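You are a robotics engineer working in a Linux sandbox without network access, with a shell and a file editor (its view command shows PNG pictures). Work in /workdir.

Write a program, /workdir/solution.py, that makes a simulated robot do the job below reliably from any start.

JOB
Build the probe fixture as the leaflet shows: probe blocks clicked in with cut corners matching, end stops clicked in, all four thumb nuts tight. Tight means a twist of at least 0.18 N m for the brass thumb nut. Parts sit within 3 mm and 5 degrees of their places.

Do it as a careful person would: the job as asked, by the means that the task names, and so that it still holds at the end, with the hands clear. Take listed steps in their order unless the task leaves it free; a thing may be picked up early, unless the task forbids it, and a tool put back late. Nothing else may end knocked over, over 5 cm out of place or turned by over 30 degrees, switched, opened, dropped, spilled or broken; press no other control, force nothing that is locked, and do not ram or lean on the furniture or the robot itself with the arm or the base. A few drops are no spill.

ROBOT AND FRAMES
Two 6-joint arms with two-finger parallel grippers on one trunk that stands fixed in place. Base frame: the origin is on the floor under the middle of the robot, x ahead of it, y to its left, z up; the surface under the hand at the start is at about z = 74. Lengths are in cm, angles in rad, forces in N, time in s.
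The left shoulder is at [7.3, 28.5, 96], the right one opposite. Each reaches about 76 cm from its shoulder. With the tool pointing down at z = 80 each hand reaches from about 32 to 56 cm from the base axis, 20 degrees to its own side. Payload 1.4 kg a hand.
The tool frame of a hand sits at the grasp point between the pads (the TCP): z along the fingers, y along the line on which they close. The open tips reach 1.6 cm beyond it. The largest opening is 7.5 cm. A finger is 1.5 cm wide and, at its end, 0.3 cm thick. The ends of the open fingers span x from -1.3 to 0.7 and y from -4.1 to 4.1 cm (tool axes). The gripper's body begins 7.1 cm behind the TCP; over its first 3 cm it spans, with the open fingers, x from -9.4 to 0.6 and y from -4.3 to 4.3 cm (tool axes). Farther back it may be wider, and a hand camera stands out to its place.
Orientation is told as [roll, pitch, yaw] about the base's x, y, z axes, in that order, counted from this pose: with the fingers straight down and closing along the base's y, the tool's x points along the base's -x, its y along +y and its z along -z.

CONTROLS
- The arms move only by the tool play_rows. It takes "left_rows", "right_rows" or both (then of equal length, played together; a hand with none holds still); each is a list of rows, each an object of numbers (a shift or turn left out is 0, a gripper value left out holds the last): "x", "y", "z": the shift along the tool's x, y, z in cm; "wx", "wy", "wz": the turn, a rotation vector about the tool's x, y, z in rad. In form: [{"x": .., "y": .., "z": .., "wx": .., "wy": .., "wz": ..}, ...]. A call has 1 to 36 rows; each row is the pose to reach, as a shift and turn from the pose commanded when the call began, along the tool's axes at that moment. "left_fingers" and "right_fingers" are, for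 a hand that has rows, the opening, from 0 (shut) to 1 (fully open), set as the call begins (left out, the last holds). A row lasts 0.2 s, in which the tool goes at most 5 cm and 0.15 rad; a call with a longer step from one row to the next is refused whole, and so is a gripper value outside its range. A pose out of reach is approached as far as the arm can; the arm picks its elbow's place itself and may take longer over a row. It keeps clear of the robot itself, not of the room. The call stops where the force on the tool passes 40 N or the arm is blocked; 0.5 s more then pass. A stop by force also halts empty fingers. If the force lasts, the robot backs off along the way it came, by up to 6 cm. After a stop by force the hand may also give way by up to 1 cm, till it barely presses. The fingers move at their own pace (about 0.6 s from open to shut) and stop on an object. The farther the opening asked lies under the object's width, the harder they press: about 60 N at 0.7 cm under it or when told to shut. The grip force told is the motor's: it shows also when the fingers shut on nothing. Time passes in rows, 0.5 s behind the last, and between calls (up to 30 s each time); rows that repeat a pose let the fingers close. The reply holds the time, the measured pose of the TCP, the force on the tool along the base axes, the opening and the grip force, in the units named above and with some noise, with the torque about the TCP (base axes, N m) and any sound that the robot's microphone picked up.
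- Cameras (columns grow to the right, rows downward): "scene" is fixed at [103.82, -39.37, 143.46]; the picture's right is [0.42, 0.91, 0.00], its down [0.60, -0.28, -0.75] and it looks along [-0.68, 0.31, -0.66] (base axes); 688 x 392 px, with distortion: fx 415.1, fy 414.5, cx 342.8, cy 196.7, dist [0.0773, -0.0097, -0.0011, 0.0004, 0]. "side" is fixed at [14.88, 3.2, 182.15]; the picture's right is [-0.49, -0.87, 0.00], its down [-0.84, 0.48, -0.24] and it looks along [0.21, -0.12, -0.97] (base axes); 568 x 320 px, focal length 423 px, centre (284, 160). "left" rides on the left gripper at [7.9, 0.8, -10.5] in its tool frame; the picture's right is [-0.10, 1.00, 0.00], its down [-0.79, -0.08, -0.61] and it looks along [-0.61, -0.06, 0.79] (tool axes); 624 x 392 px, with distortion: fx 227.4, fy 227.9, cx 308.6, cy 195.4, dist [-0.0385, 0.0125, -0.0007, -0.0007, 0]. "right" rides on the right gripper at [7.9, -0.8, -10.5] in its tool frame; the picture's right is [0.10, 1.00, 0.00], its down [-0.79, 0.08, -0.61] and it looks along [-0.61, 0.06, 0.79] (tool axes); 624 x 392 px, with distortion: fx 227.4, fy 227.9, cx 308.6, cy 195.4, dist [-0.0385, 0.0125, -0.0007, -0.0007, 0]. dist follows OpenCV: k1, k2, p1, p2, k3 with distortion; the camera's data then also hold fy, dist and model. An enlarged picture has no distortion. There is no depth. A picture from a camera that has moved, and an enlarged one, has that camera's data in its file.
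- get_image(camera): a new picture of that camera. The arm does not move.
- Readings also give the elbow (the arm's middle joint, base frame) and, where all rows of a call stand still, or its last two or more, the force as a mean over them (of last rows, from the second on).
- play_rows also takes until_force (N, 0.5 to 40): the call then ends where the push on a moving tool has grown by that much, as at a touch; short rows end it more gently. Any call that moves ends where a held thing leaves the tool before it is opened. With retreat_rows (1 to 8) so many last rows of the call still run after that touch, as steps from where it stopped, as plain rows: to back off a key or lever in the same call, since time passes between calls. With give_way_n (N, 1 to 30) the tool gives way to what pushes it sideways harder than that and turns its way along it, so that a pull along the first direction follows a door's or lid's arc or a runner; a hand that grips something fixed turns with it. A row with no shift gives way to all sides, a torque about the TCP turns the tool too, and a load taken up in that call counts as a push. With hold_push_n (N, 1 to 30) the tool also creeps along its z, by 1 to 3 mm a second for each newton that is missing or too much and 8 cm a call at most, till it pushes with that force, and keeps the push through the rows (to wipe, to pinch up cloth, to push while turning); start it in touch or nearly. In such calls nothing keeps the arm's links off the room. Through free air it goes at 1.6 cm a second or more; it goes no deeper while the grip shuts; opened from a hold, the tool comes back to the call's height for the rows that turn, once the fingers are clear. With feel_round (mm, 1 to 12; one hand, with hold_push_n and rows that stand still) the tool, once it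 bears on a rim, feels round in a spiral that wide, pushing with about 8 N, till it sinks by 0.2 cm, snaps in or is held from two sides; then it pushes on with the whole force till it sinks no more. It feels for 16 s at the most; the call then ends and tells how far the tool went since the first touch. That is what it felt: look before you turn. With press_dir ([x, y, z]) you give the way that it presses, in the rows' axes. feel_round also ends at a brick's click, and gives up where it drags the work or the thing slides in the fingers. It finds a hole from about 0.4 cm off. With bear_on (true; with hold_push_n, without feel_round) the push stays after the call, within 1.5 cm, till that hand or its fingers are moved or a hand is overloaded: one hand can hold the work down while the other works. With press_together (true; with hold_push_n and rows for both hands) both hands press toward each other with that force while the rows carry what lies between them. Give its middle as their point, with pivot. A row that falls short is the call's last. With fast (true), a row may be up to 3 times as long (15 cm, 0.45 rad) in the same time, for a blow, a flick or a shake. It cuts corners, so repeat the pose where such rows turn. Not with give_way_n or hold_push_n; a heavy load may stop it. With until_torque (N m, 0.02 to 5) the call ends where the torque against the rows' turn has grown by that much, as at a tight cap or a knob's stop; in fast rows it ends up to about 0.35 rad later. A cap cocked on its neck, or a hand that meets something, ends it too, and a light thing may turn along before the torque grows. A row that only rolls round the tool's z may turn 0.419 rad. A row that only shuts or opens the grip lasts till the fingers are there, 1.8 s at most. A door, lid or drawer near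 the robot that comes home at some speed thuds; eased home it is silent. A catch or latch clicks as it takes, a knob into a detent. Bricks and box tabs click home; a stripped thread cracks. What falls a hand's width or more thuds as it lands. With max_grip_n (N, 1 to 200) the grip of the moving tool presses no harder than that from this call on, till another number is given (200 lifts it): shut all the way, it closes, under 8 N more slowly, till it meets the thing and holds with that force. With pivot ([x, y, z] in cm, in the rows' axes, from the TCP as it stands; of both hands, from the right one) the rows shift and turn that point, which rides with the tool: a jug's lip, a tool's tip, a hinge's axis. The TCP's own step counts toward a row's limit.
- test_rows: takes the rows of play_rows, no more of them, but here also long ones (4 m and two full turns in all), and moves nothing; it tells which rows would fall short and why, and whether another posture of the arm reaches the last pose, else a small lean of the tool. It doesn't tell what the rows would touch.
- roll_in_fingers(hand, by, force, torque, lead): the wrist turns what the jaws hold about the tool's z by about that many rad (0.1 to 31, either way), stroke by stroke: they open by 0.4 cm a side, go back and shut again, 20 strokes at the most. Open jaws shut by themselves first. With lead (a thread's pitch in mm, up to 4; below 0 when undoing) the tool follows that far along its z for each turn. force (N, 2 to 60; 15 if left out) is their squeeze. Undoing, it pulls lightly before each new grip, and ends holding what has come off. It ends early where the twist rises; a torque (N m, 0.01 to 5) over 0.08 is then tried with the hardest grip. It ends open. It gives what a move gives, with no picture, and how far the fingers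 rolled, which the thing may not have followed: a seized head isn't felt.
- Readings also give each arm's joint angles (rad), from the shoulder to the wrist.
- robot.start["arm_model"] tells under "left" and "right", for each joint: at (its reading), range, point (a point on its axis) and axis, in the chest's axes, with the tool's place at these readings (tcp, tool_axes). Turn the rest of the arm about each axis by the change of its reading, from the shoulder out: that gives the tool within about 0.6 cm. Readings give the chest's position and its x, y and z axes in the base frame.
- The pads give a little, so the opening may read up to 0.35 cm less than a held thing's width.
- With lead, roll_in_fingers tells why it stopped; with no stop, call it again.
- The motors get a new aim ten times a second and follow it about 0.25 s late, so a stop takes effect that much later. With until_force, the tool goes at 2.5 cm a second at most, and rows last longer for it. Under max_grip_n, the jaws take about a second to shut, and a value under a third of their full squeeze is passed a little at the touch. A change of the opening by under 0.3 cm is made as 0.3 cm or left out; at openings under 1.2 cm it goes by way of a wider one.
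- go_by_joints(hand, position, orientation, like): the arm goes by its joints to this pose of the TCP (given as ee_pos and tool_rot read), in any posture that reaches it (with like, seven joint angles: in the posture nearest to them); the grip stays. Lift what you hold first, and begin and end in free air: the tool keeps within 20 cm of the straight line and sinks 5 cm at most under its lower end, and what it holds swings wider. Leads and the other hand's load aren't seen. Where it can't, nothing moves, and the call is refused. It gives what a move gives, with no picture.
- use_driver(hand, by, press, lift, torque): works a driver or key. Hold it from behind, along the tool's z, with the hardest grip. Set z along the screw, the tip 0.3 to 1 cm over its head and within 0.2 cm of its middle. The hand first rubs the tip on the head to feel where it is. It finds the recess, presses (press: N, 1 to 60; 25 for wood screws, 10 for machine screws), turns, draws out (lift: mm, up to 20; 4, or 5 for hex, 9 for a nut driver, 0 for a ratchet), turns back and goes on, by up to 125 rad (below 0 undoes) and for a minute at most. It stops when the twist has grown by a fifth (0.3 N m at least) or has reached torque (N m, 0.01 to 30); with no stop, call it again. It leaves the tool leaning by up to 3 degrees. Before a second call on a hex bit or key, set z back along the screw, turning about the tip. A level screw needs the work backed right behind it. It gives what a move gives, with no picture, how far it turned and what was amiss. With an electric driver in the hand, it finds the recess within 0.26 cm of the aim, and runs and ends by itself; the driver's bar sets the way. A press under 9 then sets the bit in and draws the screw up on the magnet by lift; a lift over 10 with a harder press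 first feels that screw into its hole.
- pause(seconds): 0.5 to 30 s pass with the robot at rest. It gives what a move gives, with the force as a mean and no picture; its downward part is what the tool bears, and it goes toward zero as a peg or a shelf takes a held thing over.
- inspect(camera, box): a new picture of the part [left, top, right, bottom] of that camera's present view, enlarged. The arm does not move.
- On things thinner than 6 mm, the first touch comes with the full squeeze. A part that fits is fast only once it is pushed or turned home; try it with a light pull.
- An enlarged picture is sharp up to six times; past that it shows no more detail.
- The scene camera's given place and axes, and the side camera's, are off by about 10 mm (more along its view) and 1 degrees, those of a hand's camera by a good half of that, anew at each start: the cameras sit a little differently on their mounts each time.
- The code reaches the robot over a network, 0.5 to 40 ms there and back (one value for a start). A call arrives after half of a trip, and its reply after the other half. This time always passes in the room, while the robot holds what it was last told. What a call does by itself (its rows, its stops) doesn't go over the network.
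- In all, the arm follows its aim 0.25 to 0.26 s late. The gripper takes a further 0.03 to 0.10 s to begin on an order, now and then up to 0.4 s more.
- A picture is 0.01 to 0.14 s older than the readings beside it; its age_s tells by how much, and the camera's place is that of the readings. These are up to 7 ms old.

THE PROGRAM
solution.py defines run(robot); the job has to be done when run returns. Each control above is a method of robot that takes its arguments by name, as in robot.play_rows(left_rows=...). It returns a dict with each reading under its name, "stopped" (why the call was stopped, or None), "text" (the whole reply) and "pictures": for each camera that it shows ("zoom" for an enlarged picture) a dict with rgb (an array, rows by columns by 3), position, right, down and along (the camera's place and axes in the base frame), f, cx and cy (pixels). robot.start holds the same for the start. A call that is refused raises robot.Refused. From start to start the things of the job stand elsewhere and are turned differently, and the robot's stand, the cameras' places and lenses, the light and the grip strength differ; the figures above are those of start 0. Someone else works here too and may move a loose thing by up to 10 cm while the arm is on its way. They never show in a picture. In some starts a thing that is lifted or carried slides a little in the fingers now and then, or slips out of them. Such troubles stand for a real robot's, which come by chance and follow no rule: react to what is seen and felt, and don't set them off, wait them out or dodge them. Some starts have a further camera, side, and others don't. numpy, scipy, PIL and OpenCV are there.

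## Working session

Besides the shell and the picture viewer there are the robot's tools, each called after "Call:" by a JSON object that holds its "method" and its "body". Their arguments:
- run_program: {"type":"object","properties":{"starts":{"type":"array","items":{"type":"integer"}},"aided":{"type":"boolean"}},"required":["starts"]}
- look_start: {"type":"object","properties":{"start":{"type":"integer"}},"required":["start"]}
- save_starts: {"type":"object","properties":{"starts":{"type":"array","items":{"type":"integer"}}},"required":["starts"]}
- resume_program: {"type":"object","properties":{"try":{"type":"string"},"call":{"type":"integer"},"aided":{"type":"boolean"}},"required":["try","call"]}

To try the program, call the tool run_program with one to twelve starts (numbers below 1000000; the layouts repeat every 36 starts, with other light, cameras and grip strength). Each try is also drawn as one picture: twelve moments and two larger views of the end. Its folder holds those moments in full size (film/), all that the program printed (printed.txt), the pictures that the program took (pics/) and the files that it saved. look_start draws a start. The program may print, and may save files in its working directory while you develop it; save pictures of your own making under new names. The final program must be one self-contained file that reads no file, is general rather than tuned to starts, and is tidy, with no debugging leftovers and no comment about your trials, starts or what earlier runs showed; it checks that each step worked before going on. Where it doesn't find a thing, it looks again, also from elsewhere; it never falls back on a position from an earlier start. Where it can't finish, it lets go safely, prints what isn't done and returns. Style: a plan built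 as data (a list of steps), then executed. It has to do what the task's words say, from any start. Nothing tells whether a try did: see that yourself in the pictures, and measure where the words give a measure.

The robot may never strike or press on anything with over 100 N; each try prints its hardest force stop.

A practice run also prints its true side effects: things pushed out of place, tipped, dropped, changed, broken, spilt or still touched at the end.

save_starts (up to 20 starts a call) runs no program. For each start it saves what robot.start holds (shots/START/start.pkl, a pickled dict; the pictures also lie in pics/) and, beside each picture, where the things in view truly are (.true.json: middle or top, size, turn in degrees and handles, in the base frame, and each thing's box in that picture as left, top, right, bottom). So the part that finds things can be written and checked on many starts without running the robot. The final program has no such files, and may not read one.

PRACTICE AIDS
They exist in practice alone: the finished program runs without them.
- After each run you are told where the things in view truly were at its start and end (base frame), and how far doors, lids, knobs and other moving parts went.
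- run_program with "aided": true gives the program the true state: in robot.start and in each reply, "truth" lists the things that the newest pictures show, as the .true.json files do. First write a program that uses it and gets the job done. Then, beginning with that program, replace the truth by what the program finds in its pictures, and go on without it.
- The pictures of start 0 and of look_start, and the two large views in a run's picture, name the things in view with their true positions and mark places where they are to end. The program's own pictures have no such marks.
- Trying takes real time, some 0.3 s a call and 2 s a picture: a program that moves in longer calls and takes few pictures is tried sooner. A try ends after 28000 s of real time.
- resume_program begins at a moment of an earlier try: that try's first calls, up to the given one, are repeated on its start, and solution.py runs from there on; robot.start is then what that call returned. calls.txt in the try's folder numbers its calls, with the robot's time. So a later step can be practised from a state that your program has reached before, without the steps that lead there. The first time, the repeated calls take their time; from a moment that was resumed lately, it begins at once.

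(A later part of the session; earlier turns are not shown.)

```bash
cd /workdir && cat src/h_cell.py src/k_plan.py
```

```text
# ---------------------------------------------------------------- the cell: both arms and all that is known

CLUTTER = 3.3   # the height of loose parts
TABLE = np.stack(np.meshgrid(np.arange(-23, 28, 2.0), np.arange(-63, 54, 2.0), [1.0]), -1).reshape(-1, 3)
FINE_TABLE = np.stack(np.meshgrid(np.arange(-24, 29, 0.4), np.arange(-64, 54, 0.4), [0.0]), -1)[:, :, 0]
TILE = np.array([0.6, 0.37])    # half the size of a survey picture, in focal lengths


def bump(points, middle, spread):
    return np.exp(-0.5 * (norm(points[..., :2] - np.asarray(middle)[:2]) / spread) ** 2)


class Cell:
    def __init__(self, robot):
        self.rng = np.random.default_rng(0)
        pics = [Picture(straightened(data), camera_pose(data)) for data in robot.start["pictures"].values()]
        board = spot(pics, "board", TABLE_HEIGHT + BOARD_TOP, BOARD_PATTERN, (48, 4), (18, 18), SMALL_TURNS[3:-3])
        from_base = inv(shift(z=TABLE_HEIGHT) @ board)
        self.arms = [Arm(robot, name, from_base) for name in ("left", "right")]
        self.out = list(self.arms)
        self.base = Thing("base", BASE, np.eye(4), marks=BASE_MARKS, fixed=True)
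        self.leaflet = Thing("leaflet", [box(8, 50, 0, 31, (4, 0))], pose(rot_y(LEAFLET_LEAN), (11.5, 0, 0)), False)
        self.clutter = Thing("clutter", [box(60, 130, 0, CLUTTER)], np.eye(4), False)
        self.trunk = Thing("trunk", [box(34, 89, 70, 86.5)], from_base, False)
        self.things = [self.base, self.leaflet, self.trunk,
                       Thing("surroundings", [box(20, 140, 0, 16, (40, 0)), box(90, 10, 0, 80, (0, -72))], np.eye(4), False)]
        self.forget_views()
        self.hints, self.mishaps = [], []

    def forget_views(self):
        self.wides, self.views, self.seen = [], [], np.zeros(len(TABLE))

    def parts(self, kind):
        return [thing for thing in self.things if isinstance(thing, Part) and thing.kind is kind]

    def missing(self, kinds):
        return [kind for kind in kinds if len(self.parts(kind)) < kind.count]

    def others(self, part):
        return [thing for thing in self.things if thing is not part]

    def named(self, name):
        return next((thing for thing in self.things if thing.name == name), None)

    # ---- moving about

    def bring_out(self, arm):
        for other in [other for other in self.out if other is not arm]:
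            self.park(other)
        self.out = [arm]

    def go(self, arm, T, opening=None):
        """Takes an arm over the loose parts to a pose, with the other arm out of its way."""
        self.bring_out(arm)
        arm.correction = np.eye(4)
        way = route(arm, self.others(arm.held) + [self.clutter], T, round(max(arm.width, opening or 0), 1), arm.load)
        if arm.follow(way, 1.0 if arm.held is None else 0.75, opening=opening):
            raise Trouble(f"the {arm.name} arm was stopped on its way")
        if not norm((inv(arm.read) @ arm.aim)[:3, 3]) < 0.7:
            log("RESYNC", six(inv(arm.read) @ arm.aim))
        arm.relax()

    def go_to_best(self, options):
        """Takes an open hand to the best pose that it can get to.  The options hold a worth, an arm and a pose."""
        for option in sorted(options, key=lambda option: -option[0]):
            try:
                self.go(option[1], option[2], MAX_OPENING)
                return option
            except Trouble:
                continue
        raise Trouble("there is no place to look from")

    def park(self, arm):
        T = arm.model.mount @ pose(tool_turn(-arm.side * 0.45, 0.2), (28, -arm.side * 12, 100 - arm.root[2, 3]))
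        arm.correction = np.eye(4)
        arm.follow(route(arm, self.things + [self.clutter], T, round(arm.width, 1)))
        arm.relax()
        self.out.remove(arm)

    def free_spots(self, part):
        """A few places on the table, at several distances from the arms, where a part can be rested."""
        points = TABLE * [1, 1, 0.3]
        room = np.min([thing.distance(points) - (0 if thing.name in GROUNDS or isinstance(thing, Part) else 9)
                       for thing in self.others(part)] + [points[:, 0] + 24], 0) - norm(part.kind.corners[:, :2]).max()
        away = np.array([norm((points - arm.model.mount[:3, 3])[:, :2]) for arm in self.arms])
        costs = np.array([np.abs(away[1] - 33), np.abs(away[1] - 44), np.abs(away[0] - 38), np.abs(away.max(0) - 38)])
        costs = costs + 0.05 * norm(points - part.middle) + 2 * np.maximum(6 - room, 0) + np.where(room > 3, 0, np.inf)
        return np.unique(points[costs.argmin(1)[np.isfinite(costs.min(1))]] * [1, 1, 0], axis=0)

    # ---- knowing where the arm and the parts are

    def calibrate(self, arm):
        """Lets an arm learn its camera's place from its fingers, and its joints' errors from the board."""
        self.bring_out(arm)
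        self.wides += calibrate(arm, self.things + [self.clutter], self.rng, 8)[:4]
        for turn in (0.0, 0.5, -0.5, 1.0):
            with contextlib.suppress(Trouble):
                self.go(arm, arm.model.mount @ pose(tool_turn(turn), (36, -arm.side * 8, 86 - arm.root[2, 3])))
            for opening in (MAX_OPENING, 2.4):
                arm.grip(opening, 2)
                sight_fingers(arm)
            arm.grip(MAX_OPENING)
            if len(arm.model.fingers) >= 2:
                return
        raise Trouble(f"the {arm.name} fingers could not be seen")

    def sight(self, arm):
        """Corrects the arm's pose by the fixed things that its camera shows.  Returns the picture."""
        pic = arm.look()
        if arm.held:
            arm.held.T = arm.tool @ arm.hand
        marked = [thing for thing in self.things if thing.fixed and thing.marks]
        locate(arm, pic, marked, self.things)
        pics_out([pic], "sight", [apply(t.T, m[0]) for t in marked for m in t.marks])
        arm.correction = pic.T @ inv(arm.model.tool(arm.q) @ arm.model.eye)
        if arm.held:
            arm.held.T = arm.tool @ arm.hand
        return pic

    def see(self, arm, part, prior, reach, pic=None):
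        """Refits a part's pose, within `reach` of where it is taken to be, in a picture.  False if it isn't there."""
        before = part.T
        if part.kind is PLATES:
            pic = arm.look()
            T, fit = refit(part, [pic], self.things, prior, reach / 2)
            found, fill = fit.matched > 0.55 and fit.count > 60, 1
        else:
            pic = pic or arm.look_at(part.middle)
            T, fit, fill = track(part.kind, pic, part.T, self.others(part), prior, reach)
            found = fill > 0.5 and (fit.matched > 0.3 or part is arm.held and part.kind is SPRINGS)
        log("see", part.name, six(inv(before) @ T) * [10, 10, 10, 57, 57, 57], f"m {fit.matched:.2f} n {fit.count} fill {fill:.2f}")
        pics_out([pic], f"see {fit.matched:.2f} {fill:.2f}", [apply(T, s) for s in part.solids])
        if found:
            part.T = T
        return found

    def look_from(self, point, part, steepness, merit):
        """Takes a camera to a free place, near a point, whose direction has the best merit.  Returns the arm."""
        options, probes = [], point + box(1.6, 1.6, -0.5, -0.5)[:4]
        for arm in self.arms:
            tools, q = viewpoints(arm, self.things + [self.clutter], point, 16, 25, self.rng, 1.5, lean=0.6, steepness=steepness)
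            if len(tools):
                eyes = (tools @ arm.model.eye)[:, :3, 3]
                hidden = np.any([[thing.hides(probe, eyes) for probe in probes] for thing in self.others(part) if thing.solid], 0)
                worth = merit(unit(eyes - point)) - 3 * hidden.mean(0) - 3 * self.trunk.hides(point, eyes, 0.8) \
                    - 0.25 * np.abs(q - arm.q).max(-1) - (arm not in self.out)
                options += [(worth[k], arm, tools[k]) for k in np.argsort(-worth)[:3]]
        arm = self.go_to_best(options)[1]
        self.sight(arm)
        return arm

    def close_look(self, kinds, point, part=None):
        """Looks at a point from two sides.  Returns the part that is there, if there is one of these kinds."""
        pics, ways = [], [UP]
        for steepness in ((0.7, 0.95), (0.55, 0.9)):
            arm = self.look_from(point, part, steepness, lambda way: 3 * np.minimum(norm(way - ways[-1]), 0.5 * len(ways)))
            pics.append(arm.look_at(point, 9))
            ways.append(unit(arm.camera[:3, 3] - point))
        return self.newcomer(identify(kinds, pics, point, self.others(part), 0.36), part)

    def newcomer(self, found, sought=None):
        """A part that has been found, unless it is a known one other than the one sought."""
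        known = [thing for thing in self.others(sought) if isinstance(thing, Part) and thing.kind is not PLATES]
        return found if found and all(norm(found.middle - other.middle) > 1.2 for other in known) else None

    def examine(self, part):
        """Makes sure of how a loose part lies, and of a block's cut corners."""
        if part.kind is PLATES:
            return
        if not part.sure:
            found = self.close_look(next(kinds for kinds in LOOKS if part.kind in kinds), part.middle, part)
            if not found or found.kind is not part.kind:
                self.lose(part, found)
            if part.keyed:
                found.T = min((found.T, found.T @ pose(rot_z(math.pi))), key=lambda T: -T[:3, 0] @ part.T[:3, 0])
            part.T, part.sure = found.T, True
        if part.kind in BLOCKS and not part.keyed:
            self.read_key(part)

    def read_key(self, part):
        """Turns a block's pose so that its x points to the cut corners."""
        tray, evidence, ways = self.named("tray"), 0.0, [UP]
        pocket = apply(inv(tray.T), part.T[:3, 3]) if tray else np.zeros(3)
        if min(norm(pocket - [8.25, y, 0.8]) for y in TRAY_COLUMNS) < 0.6:
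            evidence = part.T[:3, 0] @ tray.T[:3, 0]
        upright = part.T[2, 2] > 0.7
        while abs(evidence) < 0.55 and len(ways) < 5:
            def merit(way):
                local = way @ part.T[:3, :3]
                return 2 * np.abs(local[:, 0] * local[:, 1]) - 6 * np.abs(local[:, 2] - 0.3 * upright) \
                    + np.min([norm(way - w) for w in ways], 0)

            arm = self.look_from(part.middle, part, (0.3, 0.75 if upright else 1), merit)
            ways.append(unit(arm.camera[:3, 3] - part.middle))
            more = key_evidence(part, arm.look_at(part.middle), self.others(part))
            if more is None:
                self.lose(part)
            evidence += more
            log("key", part.name, ways[-1] @ part.T[:3, :3], round(evidence, 2))
        part.T, part.keyed = part.T @ pose(rot_z(math.pi * (evidence < 0))), True
        log("keyed", part.name, round(yaw_of(part.T) / DEG), part.T[2, :3])

    # ---- searching the table

    def in_view(self, cameras, aims):
        """Which places of the table pictures around these aims would show from these camera poses."""
        c, aims = apply(inv(cameras), TABLE), (inv(cameras) @ np.r_[aims, 1])[..., None, :3]
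        xy = c[..., :2] / np.maximum(c[..., 2:], 1.0)
        middle = np.maximum(aims[..., :2] / aims[..., 2:], [-9, TILE[1] - 0.84])
        way = cameras[..., None, :3, 3] - TABLE
        shown = (np.abs(xy - middle) < TILE * 0.88).all(-1) & (xy[..., 1] < -0.13) & (unit(way)[..., 2] > 0.62) & (norm(way) < 44)
        for k, thing in itertools.product(np.ndindex(cameras.shape[:-2]), (self.leaflet, self.trunk)):
            if thing.solid:
                shown[k][shown[k]] = ~thing.hides(cameras[k][:3, 3], TABLE[shown[k]], 1.0)
        return shown

    def scan(self, likely):
        """Takes a wide and a near view of as many likely places of the table, not seen so far, as it can."""
        wanted, options = likely * 0.3 ** self.seen * ((TABLE[:, 0] < 14) | (np.abs(TABLE[:, 1]) > 18)), []
        for aim in TABLE[self.rng.choice(len(TABLE), 8, p=wanted ** 2 / (wanted ** 2).sum())]:
            for arm in (arm for arm in self.arms if aim[1] * arm.side < 12):
                tools, q = viewpoints(arm, self.things + [self.clutter], aim, 27, 36, self.rng, band=(-0.55, -0.4))
                if len(tools):
                    effort = 5 + np.abs(q[:50] - arm.q).max(-1) + 4 * (arm not in self.out)
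                    worth = self.in_view(tools[:50] @ arm.model.eye, aim) @ wanted / effort
                    options.append((worth.max(), arm, tools[worth.argmax()], aim))
        if not options:
            return
        _, arm, _, aim = self.go_to_best(options)
        self.wides.append(self.sight(arm))
        self.seen += self.in_view(arm.camera, aim)
        c = apply(inv(arm.camera), aim)
        self.views.append(arm.look(apply(arm.camera, 30 * box(*2 * TILE, 1, 1, c[:2] / c[2])), 0))
        pics_out(self.views[-1:], "scan")

    def find_flat(self, thing, height, pattern, middle, span, yaws):
        """Adds a thing that lies flat on the table, if the wide views show it."""
        thing.T = spot(self.wides, "dark", height, pattern, middle, span, yaws)
        thing.T, fit = refit(thing, self.wides, self.things + [thing], prior_of(thing.T, 1.0, 0.005, 0.0003, 0.1), 0.5)
        if fit.matched > 0.5 and fit.count > 150:
            self.things.append(thing)

    def likeliest(self, kinds):
        """The place where the near views best show these kinds' colours with nothing known to account for it."""
        grid = FINE_TABLE + 1.2 * UP
        for thing in (thing for thing in self.things if thing.name in GROUNDS):
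            corner = thing.solids[0].max(0)
            over = (np.abs(apply(inv(thing.T), FINE_TABLE)[..., :2]) < corner[:2]).all(-1)
            grid[over, 2] = np.maximum(grid[over, 2], thing.T[2, 3] + corner[2] + 1.2)
        total, count = np.zeros((2,) + grid.shape[:2], np.float32)
        for pic in self.views:
            uv, grow = pic.project(grid), 0.35 * pic.f / pic.T[2, 3]
            value = np.max([pic.channel(kind.colour.replace("wire", "distant wire")) * (1 - decoys(pic, kind, self.things, grow))
                            for kind in kinds], 0) * (1 - pic.explained)
            seen = pic.inside(uv, 4) & (sample(pic.hidden, uv) == 0) & (pic.depth(grid) > 4) & ~self.trunk.hides(pic.T[:3, 3], grid)
            total, count = total + sample(value, uv) * seen, count + seen
        heat = cv2.blur(total, (5, 5)) / (cv2.blur(count, (5, 5)) + 0.3)
        log("heat", kinds[0].name, round(float(heat.max()), 2), grid[np.unravel_index(heat.argmax(), heat.shape)])
        return grid[np.unravel_index(heat.argmax(), heat.shape)] if heat.max() > 0.3 else None

    def gather(self):
        """Adds the things that the views show and that aren't known yet."""
        if not self.named("tray"):
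            self.find_flat(Thing("tray", TRAY, marks=TRAY_MARKS, fixed=True), TRAY_TOP, TRAY_PATTERN, (0, -28), (12, 12), SMALL_TURNS)
        if self.missing([PLATES]):
            self.find_flat(Part(PLATES.name, PLATE, marks=PLATE_MARKS, kind=PLATES), PLATE_TOP, PLATE_PATTERN,
                           (-2, 32), (20, 20), np.arange(0, 180, 5) * DEG)
        for kinds in LOOKS:
            for _ in range(14):
                point = self.likeliest(kinds) if self.missing(kinds) else None
                if point is None:
                    break
                pics = [pic for pic in self.views if pic.inside(pic.project(point), 2 * pic.f / pic.T[2, 3])
                        and not sample(pic.hidden, pic.project(point[None]))[0] and not self.trunk.hides(pic.T[:3, 3], point, 0.8)]
                pics = [pic.closeup(point, 8) for pic in sorted(pics, key=lambda pic: norm(pic.T[:3, 3] - point))[:2]]
                part = self.newcomer(pics and identify(kinds, pics, point, self.things, 0.5)) or self.close_look(kinds, point)
                if part:
                    self.things.append(part)
                for pic in self.views:
                    pic.paint([point + box(1.6, 1.6, -0.6, 0.6)] + (part.placed() if part else []), 0.35 * pic.f / pic.T[2, 3], pic.explained)

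    def search(self, kinds, scans):
        """Looks over the table, first around the hints, till no part of these kinds is missing."""
        x, y = TABLE[:, 0], TABLE[:, 1]
        likely = 0.05 + ((y > -54) & (y < 16)) * any(kind is not PLATES for kind in kinds) \
            + 0.7 * ((y > 20) & (y < 44) & (np.abs(x) < 14)) * (PLATES in kinds) + sum(6 * bump(TABLE, hint, 6) for hint in self.hints)
        for _ in range(scans):
            if not self.missing(kinds):
                self.hints = []
                return
            self.scan(likely)
            if self.leaflet.solid:
                self.gather()

    def survey(self):
        """Calibrates both arms, then finds the leaflet's stand, the tray and all the parts."""
        left, right = self.arms
        self.calibrate(left)
        right.model.told_mount = left.model.mount @ inv(left.root) @ right.root
        right.model.learn()
        self.calibrate(right)
        boards = [arm.root @ inv(arm.model.mount) for arm in self.arms]
        place = np.mean([T[:3, 3] for T in boards + 2 * [inv(self.trunk.T)]], 0)
        self.trunk.T, self.trunk.solid = inv(pose(rot_z(np.mean([yaw_of(T) for T in boards])), place)), True
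        kinds = BLOCKS + [SPRINGS, NUTS, STOPS, PLATES]
        self.search(kinds, 8)
        self.leaflet.solids, self.leaflet.T, self.leaflet.solid = [LEAFLET], find_leaflet(self.wides), True
        log("leaflet", self.leaflet.T[:3, 3], yaw_of(self.leaflet.T) / DEG)
        self.gather()
        self.search(kinds, 14)

    def lose(self, part, found=None):
        """Gives up what is known of a part, so that it is sought again."""
        self.things = self.others(part) + [found] * (found is not None)
        self.hints.append(part.middle)
        self.forget_views()
        raise Trouble(f"the {part.name} is not where it was")

    def loose(self, kind):
        """The parts of a kind that are still to be fitted; sought if one is lost or no known one promises to be taken."""
        if all(part.fixed or part.failures > 2 for part in self.parts(kind)):
            self.search([kind], 16)
        elif self.hints:
            self.search([kind], 3)
        parts = [part for part in self.parts(kind) if not part.fixed]
        if not parts:
            raise Trouble(f"no {kind.name} was found")
        return parts


# ---------------------------------------------------------------- the plan

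@dataclass
class Step:
    task: str
    skill: callable
    kind: Kind
    carrier: str        # the thing that takes the part
    place: tuple        # the part's place on it


SIDES = {(True, True): "far left", (True, False): "far right", (False, True): "near left", (False, False): "near right"}


def corner(at):
    return SIDES[at[0] > 0, at[1] > 0]


PLAN = ([Step(f"click in the {kind.name}", click_in, kind, "base", (*at, BOARD_TOP + 0.1)) for kind, at in zip(BLOCKS, SOCKETS)]
        + [Step(f"put a spring on the {corner(at)} post", slip_over, SPRINGS, "base", (*at, BOARD_TOP)) for at in POSTS]
        + [Step("lay the floating plate on the springs", slip_over, PLATES, "base", (0, 0, BOARD_TOP + 2.6))]
        + [Step(f"tighten a thumb nut on the {corner(at)} post", screw_on, NUTS, "base", (*at, BOARD_TOP + 2.6 + PLATE_TOP))
           for at in POSTS]
        + [Step(f"click in end stop {k + 1}", click_in, STOPS, PLATES.name, (*at, PLATE_TOP + 0.1)) for k, at in enumerate(POCKETS)])
ATTEMPTS = 8


def clear_hands(cell):
    """Lifts the working hand away and puts down what it holds."""
    for arm in list(cell.out):
        arm.push(0)
        if not arm.held and arm.reply[arm.name + "_gripper_force"] > 3:
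            arm.grip(arm.width + NARROW)
        arm.rise(max(POST_TOP + 2 - arm.tool[2, 3], 1.5), 0.5)
        if arm.held:
            set_aside(cell, arm)


def carry_out(cell, step):
    """Tries a step till it has worked.  Returns what stood in its way if it never did."""
    trouble = None
    for _ in range(ATTEMPTS):
        try:
            if trouble:
                clear_hands(cell)
            step.skill(cell, step.kind, cell.named(step.carrier).T @ shift(*step.place))
            return None
        except (Trouble, cell.arms[0].robot.Refused) as error:
            log("TROUBLE", step.task, "-", error)
            trouble = error
    return trouble


def withdraw(cell):
    """Leaves both hands empty and clear of the work."""
    for action in (lambda: clear_hands(cell), lambda: [cell.park(arm) for arm in list(cell.out)]):
        try:
            action()
        except (Trouble, cell.arms[0].robot.Refused) as error:
            print("While withdrawing:", error)


def run(robot):
    cell, left = Cell(robot), list(PLAN)
    try:
        cell.survey()
        checkpoint(cell, 0)
        while left:
            trouble = carry_out(cell, left[0])
            if trouble:
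                raise trouble
            log("DONE", left[0].task)
            left.pop(0)
            checkpoint(cell, len(PLAN) - len(left))
    except (Trouble, robot.Refused) as error:
        print(f"Gave up: {error}. Not done: " + "; ".join(step.task for step in left) + ".")
    else:
        print("The probe fixture is built.")
    withdraw(cell)
```

```bash
cd /workdir && cat src/j_skills.py
```

```text
# ---------------------------------------------------------------- taking, carrying and fitting parts

PECKS = 0.13 * np.array([(0, 0), (0, 0), (1, 0), (-1, 0), (0, 1), (0, -1), (1.3, 1.3), (-1.3, -1.3), (1.3, -1.3), (-1.3, 1.3),
                         (2.3, 0), (-2.3, 0), (0, 2.3), (0, -2.3)])
THREAD_PITCH, THREAD_LENGTH = 0.125, 0.8
TIGHT_TWIST = 0.28      # N m, with a margin over what the job asks for


def squeezed(kind, hand):
    """A part's pose in the tool's frame once the pads have lined it up."""
    middle, across = apply(hand, kind.middle), hand[1, :3]
    face = unit(across * [1, 1, 0]) if kind.round and abs(across[2]) < 0.7 else np.round(across / np.abs(across).max() * 0.5001)
    R = turn_between(hand[:3, :3] @ face, [0, 1, 0]) @ hand[:3, :3]
    return pose(R, middle * [1, 0, 1] - R @ kind.middle)


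def check_hold(cell, arm):
    """Makes sure that the arm still has its part, and sees if it has slid.  False if the picture leaves a doubt."""
    part, kind = arm.held, arm.held.kind
    part.T = arm.tool @ arm.hand
    if arm.width < 0.5:
        arm.held = None
        cell.lose(part)
    middle, pic = part.middle, None
    if kind is not PLATES:
        pic = arm.look_at(middle)
        if arm.grip_view and displacement(arm.grip_view, pic, [apply(arm.grip_view.T @ inv(pic.T), solid) for solid in part.placed()]) < 0.08:
            return True
    R = np.kron(np.eye(2), arm.hand[:3, :3])
    seen = cell.see(arm, part, R.T @ np.diag(1 / np.square([0.3, 0.03, 0.3, 0.005, 0.03, 0.005])) @ R, 0.8, pic)
    if norm(part.middle - middle) >= kind.blur:
        log("SLID", six(inv(arm.tool) @ part.T @ inv(arm.hand)) * [10, 10, 10, 57, 57, 57])
        arm.hand, pic = inv(arm.tool) @ part.T, pic and arm.look_at(part.middle)
    part.T, arm.grip_view = arm.tool @ arm.hand, pic
    return seen


def grasp(cell, part, move):
    """Closes the fingers on a part."""
    arm, kind = move.arm, part.kind
    log("pick", part.name, arm.name, f"cost {move.cost:.1f} open {move.opening:.1f} lean {math.degrees(math.acos(-(move.start @ move.hold)[2, 2])):.0f}", "rest", None if move.rest is None else six(move.rest))
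    cell.mishaps.append((arm, move.start @ move.hold))
    cell.go(arm, shift(z=HOVER) @ move.start @ move.hold, move.opening)
    cell.sight(arm)
    part.T, part.sure = move.start, False
    if not cell.see(arm, part, prior_of(part.T, 0.5, 0.12, 0.01, 0.04), 1.2):
        if kind is PLATES:
            cell.lose(part)
        raise Trouble(f"the {part.name} doesn't lie as it did")
    if norm(part.middle - apply(move.start, kind.middle)) > 1.2:
        raise Trouble(f"the {part.name} has been moved")
    T = part.T @ move.hold
    arm.follow(arm.line(shift(z=3.0) @ T), 0.6)
    for height in (2.0, 1.0, 0.0, 0.0, 0.0):
        miss = arm.step_to(shift(z=height) @ T)
        if not height and (norm(miss * [1, 1, 0.6]) < 0.12 or miss[2] > 0.7):
            break
    log("down", miss * 10)
    if norm(miss) > 0.5:
        raise Trouble(f"the fingers didn't get down round the {part.name}")
    hand = inv(arm.tool) @ part.T
    arm.grip(0, max_grip_n=kind.grip)
    log("gripped", arm.width, move.width, arm.miss(T) * 10)
    if not -0.3 < arm.width - move.width < 0.25:
        arm.grip(move.opening)
        raise Trouble(f"the fingers didn't close on the {part.name} properly")
    hand[:3, 3] = (hand[:3, 3] + (inv(arm.tool) @ part.T)[:3, 3]) / 2
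    arm.held, arm.hand, arm.grip_view = part, squeezed(kind, hand), None
    cell.forget_views()
    cell.hints = [part.middle]


def pick(cell, part, move):
    grasp(cell, part, move)
    move.arm.rise(HOVER, 0.4)
    if not check_hold(cell, move.arm):
        raise Trouble(f"the {part.name} doesn't sit in the fingers as it should")
    cell.mishaps.pop()


def let_go(arm, room):
    """Opens the fingers by so much and lifts the hand clear."""
    arm.held.T, arm.held = arm.tool @ arm.hand, None
    arm.grip(arm.width + room)
    arm.rise(HOVER + 0.5, 0.5)


def put_down(cell, arm, rest):
    """Rests the part on the table."""
    part, kind = arm.held, arm.held.kind
    cell.go(arm, shift(z=HOVER) @ rest @ inv(arm.hand))
    cell.sight(arm)
    if arm.width < 0.5:
        check_hold(cell, arm)
    arm.follow(arm.line(shift(z=-0.25) @ rest @ inv(arm.hand)), 0.35)
    arm.push(0.5)
    let_go(arm, WIDE)
    settled = levelled(rest, resting_side(rest)[0])
    part.T, part.sure = rested(kind, settled[:3, :3], part.middle * [1, 1, 0]), False


def set_aside(cell, arm):
    """Rests the part wherever and however that is easiest."""
    kind = arm.held.kind
    sides = [np.eye(3)] + [R(k * math.pi / 2) for R in (rot_x, rot_y) for k in (1, -1) if kind is not PLATES]
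    turns = np.array(ALL_ROUND) @ np.array(sides + [(arm.tool @ arm.hand)[:3, :3]])[:, None]
    rests = rested(kind, turns[:, None], cell.free_spots(arm.held)[:, None])
    tools = rests @ inv(arm.hand)
    costs = reach_costs(arm, tools) + 20 * ramp(clearance([], tools, 2.0), 0.2, -1.0) + 2 * (np.arange(len(turns)) > 0)[:, None, None]
    if not np.isfinite(costs).any():
        raise Trouble(f"there is no place to put the {kind.name} down")
    put_down(cell, arm, rests[np.unravel_index(costs.argmin(), costs.shape)])


def fetch(cell, kind, goal, sweep):
    """Brings a loose part of a kind into a hand, held so that it can go to the goal.  Returns the arm."""
    def shun(arm, tools):
        blind = cell.trunk.hides(part.middle, (shift(z=HOVER) @ tools @ arm.model.eye)[..., :3, 3], 0.8)
        return 6 * blind + sum(3 * bump(tools[..., :3, 3], T[:3, 3], 1.5)
                               * ramp(np.einsum("...ij,ij", tools[..., :3, :3], T[:3, :3]), 2.6, 3)
                               for who, T in cell.mishaps if who is arm)

    def turn(part):
        away = norm((part.middle - goal[:3, 3])[:2])
        return away > 3, part.failures, not part.sure, away

    for part in sorted(cell.loose(kind), key=turn):
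        part.failures += 1
        for _ in range(5):
            cell.examine(part)
            move = plan_move(cell.arms, part, kind.copies(goal)[:24], sweep, cell.things,
                             [] if kind is PLATES else cell.free_spots(part), shun)
            if not np.isfinite(move.cost):
                log("no grasp", part.name, part.middle)
                break
            pick(cell, part, move)
            if move.rest is None:
                return move.arm
            put_down(cell, move.arm, move.rest)
    raise Trouble(f"no way was found to take a {kind.name} to its place")


def choose_goal(cell, arm, goal):
    """The best of the poses that leave the held part as it is at the goal, and the room to open the fingers there."""
    kind = arm.held.kind
    goals = kind.copies(goal)
    tools = goals @ inv(arm.hand)
    gaps = np.array([clearance(cell.others(arm.held), tools, round(arm.width + more, 1), cap=0.4) for more in (0.1, NARROW, WIDE)])
    costs = reach_costs(arm, tools, 0.015) + 10 * ramp(gaps[1], 0.4, -0.6) + 0.2 * np.nan_to_num(np.abs(arm.joints(tools) - arm.q).max(-1))
    best = costs.argmin()
    log("goal", round(costs[best], 1), gaps[:, best], f"lean {math.degrees(math.acos(-tools[best, 2, 2])):.0f} slack {arm.slack(arm.joints(tools[best])):.2f}")
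    if not np.isfinite(costs[best]) or gaps[0, best] < -0.25:
        raise Trouble(f"the {kind.name} can't be fitted the way it is held")
    return goals[best], WIDE if gaps[2, best] > 0.3 else NARROW if gaps[1, best] > 0.05 else 0.45


def offset(arm, goal):
    """The held part's shift from the goal."""
    return (arm.tool @ arm.hand)[:3, 3] - goal[:3, 3]


def touch_down(cell, arm, goal, mouth, nudge, force):
    """Lines the held part up just over the mouth of its place, so high above the goal, and lowers it onto that."""
    def over(height):
        return shift(*nudge, mouth + height) @ goal @ inv(arm.hand)

    arm.follow(arm.line(over(1.6)), 0.5)
    arm.relax()
    arm.step_to(over(1.0), arm.hand[:3, 3])
    cell.sight(arm)
    check_hold(cell, arm)
    for _ in range(3):
        if norm(arm.step_to(over(0.45), arm.hand[:3, 3])[:2]) < 0.12:
            break
    log("above", six(inv(goal) @ arm.tool @ arm.hand)[3:] * 57, offset(arm, goal) * 10)
    arm.step_to(over(-0.35), arm.hand[:3, 3])
    arm.push(force)
    log("touched", nudge * 10, offset(arm, goal) * 10)


def carry(cell, arm, goal, mouth):
    """Takes the held part to high over the goal and looks at both."""
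    cell.go(arm, shift(z=max(HOVER, mouth + 1.8)) @ goal @ inv(arm.hand))
    cell.sight(arm)
    if not check_hold(cell, arm):
        raise Trouble(f"the {arm.held.name} doesn't sit in the fingers as it should")


def enter(cell, arm, goal, mouth):
    """Feeds the held part into the mouth of its socket, trying all round.  Returns whether it went in."""
    for nudge in PECKS:
        touch_down(cell, arm, goal, mouth, nudge, 3.5)
        if mouth - 0.2 < offset(arm, goal)[2] < mouth:
            arm.push(8)
            arm.push(3.5)
            log("shoved", offset(arm, goal) * 10)
        if arm.latched or offset(arm, goal)[2] < mouth - 0.22:
            return True
        arm.push(0)
    return False


def feed(arm, goal, nudge):
    """Lowers the held part in short steps, so that it presses little, as far as it goes.  Returns its height then."""
    before, height = np.inf, offset(arm, goal)[2]
    while height > 0.15 and before - height > 0.2:
        arm.step_to(shift(*nudge, max(height - 0.8, -0.15)) @ goal @ inv(arm.hand), arm.hand[:3, 3])
        before, height = height, offset(arm, goal)[2]
        log("lowered", offset(arm, goal) * 10)
    return height


def holds_fast(arm):
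    """Whether what the fingers hold resists a light pull."""
    start = arm.tool
    arm.rise(0.9, 0.3)
    risen = arm.tool[2, 3] - start[2, 3]
    log("pull", round(risen, 2))
    if risen < 0.4:
        arm.push(0)
    return risen < 0.4


def confirm(cell, arm, part, goal, upward, needed=1):
    """Takes a part that has been let go as fitted once so many looks, each from another side, show it at the goal."""
    point, ways = apply(goal, part.kind.middle), []
    while needed:
        if len(ways) == 4:
            part.sure = False
            raise Trouble(f"the {part.name} doesn't sit in its place")
        part.T = goal
        if ways:
            arm = cell.look_from(point, part, (0.55, 0.95), lambda way: 3 * np.min([norm(way - w) for w in ways], 0).clip(0, 0.7))
        else:
            cell.sight(arm)
        ways.append(unit(arm.camera[:3, 3] - point))
        found = cell.see(arm, part, prior_of(goal, 0.3, 0.25, 0.03, 0.05), 0.6)
        away = part.T[:3, 3] - goal[:3, 3]
        needed -= bool(found and norm(away[:2]) < 0.4 and abs(away[2]) < upward and tilt_of(inv(goal) @ part.T) < 5 * DEG)
    part.fixed, cell.hints = True, []


def press(arm):
    """Pushes the held part down harder and harder till it clicks; if no click is heard, feels whether it sits fast."""
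    for force in (7, 12, 17, 21, 25, 29, 32, 35):
        if arm.latched or arm.push(force):
            break
        log("press", force, arm.tool[:3, 3], arm.force)
    for force in (min(arm.pushing, 6), 1.5, 0.5):
        arm.push(force)
    arm.latched = arm.latched or holds_fast(arm)


def click_in(cell, kind, goal):
    """Sets a block or an end stop into its socket and presses it home."""
    arm = fetch(cell, kind, goal, 0)
    part, mouth = arm.held, 0.6
    goal, room = choose_goal(cell, arm, goal)
    carry(cell, arm, goal, mouth)
    arm.latched = False
    if not enter(cell, arm, goal, mouth):
        part.refusals += 1
        part.keyed = part.refusals % 2 == 0     # its cut corners are looked at again; the next time it is just turned round
        if part.keyed:
            arm.hand, arm.grip_view = arm.hand @ pose(rot_z(math.pi)), None
        raise Trouble(f"the {kind.name} doesn't go into its socket")
    for tries_left in (2, 1, 0):
        press(arm)
        if not arm.latched:
            arm.follow(arm.line(goal @ inv(arm.hand)), 0.25)
        let_go(arm, room)
        if arm.latched:
            break
        if not tries_left:
            raise Trouble(f"the {kind.name} didn't click in")
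        part.T = shift(z=0.15) @ goal
        move = plan_press(cell.arms, part, cell.others(part))
        arm, room = move.arm, move.opening - move.width
        arm.latched = False
        grasp(cell, part, move)
    confirm(cell, arm, part, goal, 0.35)
    part.T, part.marks = goal, [(BLOCK[1], kind.colour, {})] * (kind in BLOCKS)


def slip_over(cell, kind, goal):
    """Lowers a spring over its post, or the plate over all four."""
    arm = fetch(cell, kind, goal, 0)
    part, mouth = arm.held, POST_TOP - goal[2, 3]
    goal, room = choose_goal(cell, arm, goal)
    carry(cell, arm, goal, mouth)
    for nudge in PECKS:
        touch_down(cell, arm, goal, mouth, nudge, 1.0 + kind.weight)
        if feed(arm, goal, nudge) < max(mouth - 1.2, 0.35):
            break
        arm.push(0)
    else:
        raise Trouble(f"the {kind.name} doesn't go over the posts")
    arm.push(kind.weight)
    let_go(arm, room)
    if kind is SPRINGS:
        confirm(cell, arm, part, goal, 0.5, 2)
        part.T = goal
    else:
        confirm(cell, arm, part, goal, 0.3)


def widest_arc(cell, arm, nut, holds, place):
    """The hold that lets the arm turn a nut the farthest in one stroke, and the nut's poses along that stroke."""
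    poses = pose(rot_z(-np.arange(48) * 7.5 * DEG), place)
    tools = poses @ holds[:, None]
    good = (arm.slack(arm.joints(tools)) > 0.08) & (arm.slack(arm.joints(shift(z=HOVER) @ tools)) > 0.02)
    if good.any():
        good[good] = clearance(cell.others(nut), tools[good], 3.8, cap=0.5) > 0.3
    runs = np.cumprod([np.roll(good, -k, 1) for k in range(36)], 0).sum(0)
    worth = runs * (1 - 0.8 * np.arccos(np.clip(-tools[..., 2, 2], -1, 1)) ** 2)
    k, first = np.unravel_index(worth.argmax(), worth.shape)
    return holds[k], poses[(first + np.arange(runs[k, first])) % len(poses)]


def progress(arm, way):
    """The index of the posture of a way that the arm is nearest to."""
    return int(norm(way - arm.q).argmin())


def on_post(nut, goal):
    return norm((nut.T - goal)[:2, 3]) < 0.5 and nut.T[2, 2] > 0.98 and goal[2, 3] - 0.5 < nut.T[2, 3] < POST_TOP + 0.4


def start_nut(cell, goal):
    """Sets a nut on its post and turns it till the thread has caught.  Returns the nut."""
    arm = fetch(cell, NUTS, goal, 5)
    nut, mouth = arm.held, THREAD_LENGTH + 0.1
    poses = shift(z=-THREAD_LENGTH) @ widest_arc(cell, arm, nut, inv(arm.hand)[None], goal[:3, 3] + THREAD_LENGTH * UP)[1]
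    log("arc", len(poses))
    if len(poses) < 5:
        raise Trouble("the nut can't be turned the way it is held")
    poses = poses[max(len(poses) - 20, 0) // 2:][:20]
    carry(cell, arm, poses[0], mouth)
    for nudge in PECKS:
        touch_down(cell, arm, poses[0], mouth, nudge, 2.5)
        height = offset(arm, goal)[2]
        arm.follow(arm.joints(shift(z=height) @ poses @ inv(arm.hand)), push=2.5)
        log("first stroke", offset(arm, goal) * 10)
        arm.push(0)
        if holds_fast(arm):
            let_go(arm, NARROW + 0.5)
            nut.T, nut.sure = shift(z=THREAD_LENGTH - 0.05) @ goal, True
            return nut
        arm.follow(arm.joints(shift(z=mouth + 0.8) @ poses[::-1] @ inv(arm.hand)))
    raise Trouble("the nut doesn't catch on its thread")


def run_down(cell, nut, goal):
    """Turns a nut that sits on its thread, stroke by stroke, till the twist shows that it is tight."""
    holds = Holds.of(NUTS)
    holds = holds.tools[np.abs(holds.pitches) < 50 * DEG, 0]
    options = [(arm, *widest_arc(cell, arm, nut, holds, goal[:3, 3])) for arm in cell.arms]
    arm, hold, poses = max(options, key=lambda option: len(option[2]) * (1.4 if option[0] in cell.out else 1))
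    if len(poses) < 6:
        raise Trouble("the nut can't be reached for turning")
    log("run down", arm.name, len(poses), f"lean {math.degrees(math.acos(-hold[2, 2])):.0f}")
    opening, advance = 3.8, THREAD_PITCH * (len(poses) - 1) / len(PITCHES)
    cell.go(arm, shift(z=HOVER) @ poses[0] @ hold, opening)
    cell.sight(arm)
    if not cell.see(arm, nut, prior_of(nut.T, 0.1, 0.3, 0.03, 0.01), 0.6) or not on_post(nut, goal):
        nut.sure = False
        raise Trouble("the nut is not on its post")
    height, stops = np.clip(nut.T[2, 3] - goal[2, 3], 0, THREAD_LENGTH), 0
    arm.follow(arm.line(shift(z=height) @ poses[0] @ hold), 0.5)
    for _ in range(int((height + 0.35) / advance) + 4):
        start, way = shift(z=height) @ poses[0] @ hold, arm.joints(shift(z=height) @ poses @ hold)
        if progress(arm, way):
            arm.follow(way[progress(arm, way)::-1], 2.0, fast=True)
        arm.relax()
        for _ in range(2):
            if norm(arm.miss(start) * [1, 1, 0.5]) > 0.12:
                arm.step_to(start)
        arm.grip(0, max_grip_n=NUTS.grip)
        if arm.width < 2.0:
            nut.sure = False
            raise Trouble("the nut is not on its post")
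        arm.push(0)
        stopped = arm.follow(way, until_torque=TIGHT_TWIST)
        log("stroke", round(height, 2), stopped and stopped[:50], progress(arm, way), arm.miss(shift(z=height) @ poses[progress(arm, way)] @ hold) * 10)
        stops = stops + 1 if stopped and "torque" in stopped else 0
        arm.grip(opening)
        if stops > 1 and progress(arm, way) < 6:
            arm.rise(HOVER)
            confirm(cell, arm, nut, goal, 0.4)
            return
        height = max(height - advance * progress(arm, way) / (len(way) - 1), 0)
    raise Trouble("the nut doesn't get tight")


def screw_on(cell, kind, goal):
    """Starts a nut on its post, unless one is there already, and tightens it."""
    for nut in [nut for nut in cell.parts(kind) if on_post(nut, goal)]:
        cell.examine(nut)
    nut = next((nut for nut in cell.parts(kind) if on_post(nut, goal)), None) or start_nut(cell, goal)
    run_down(cell, nut, goal)
    nut.T = goal
```

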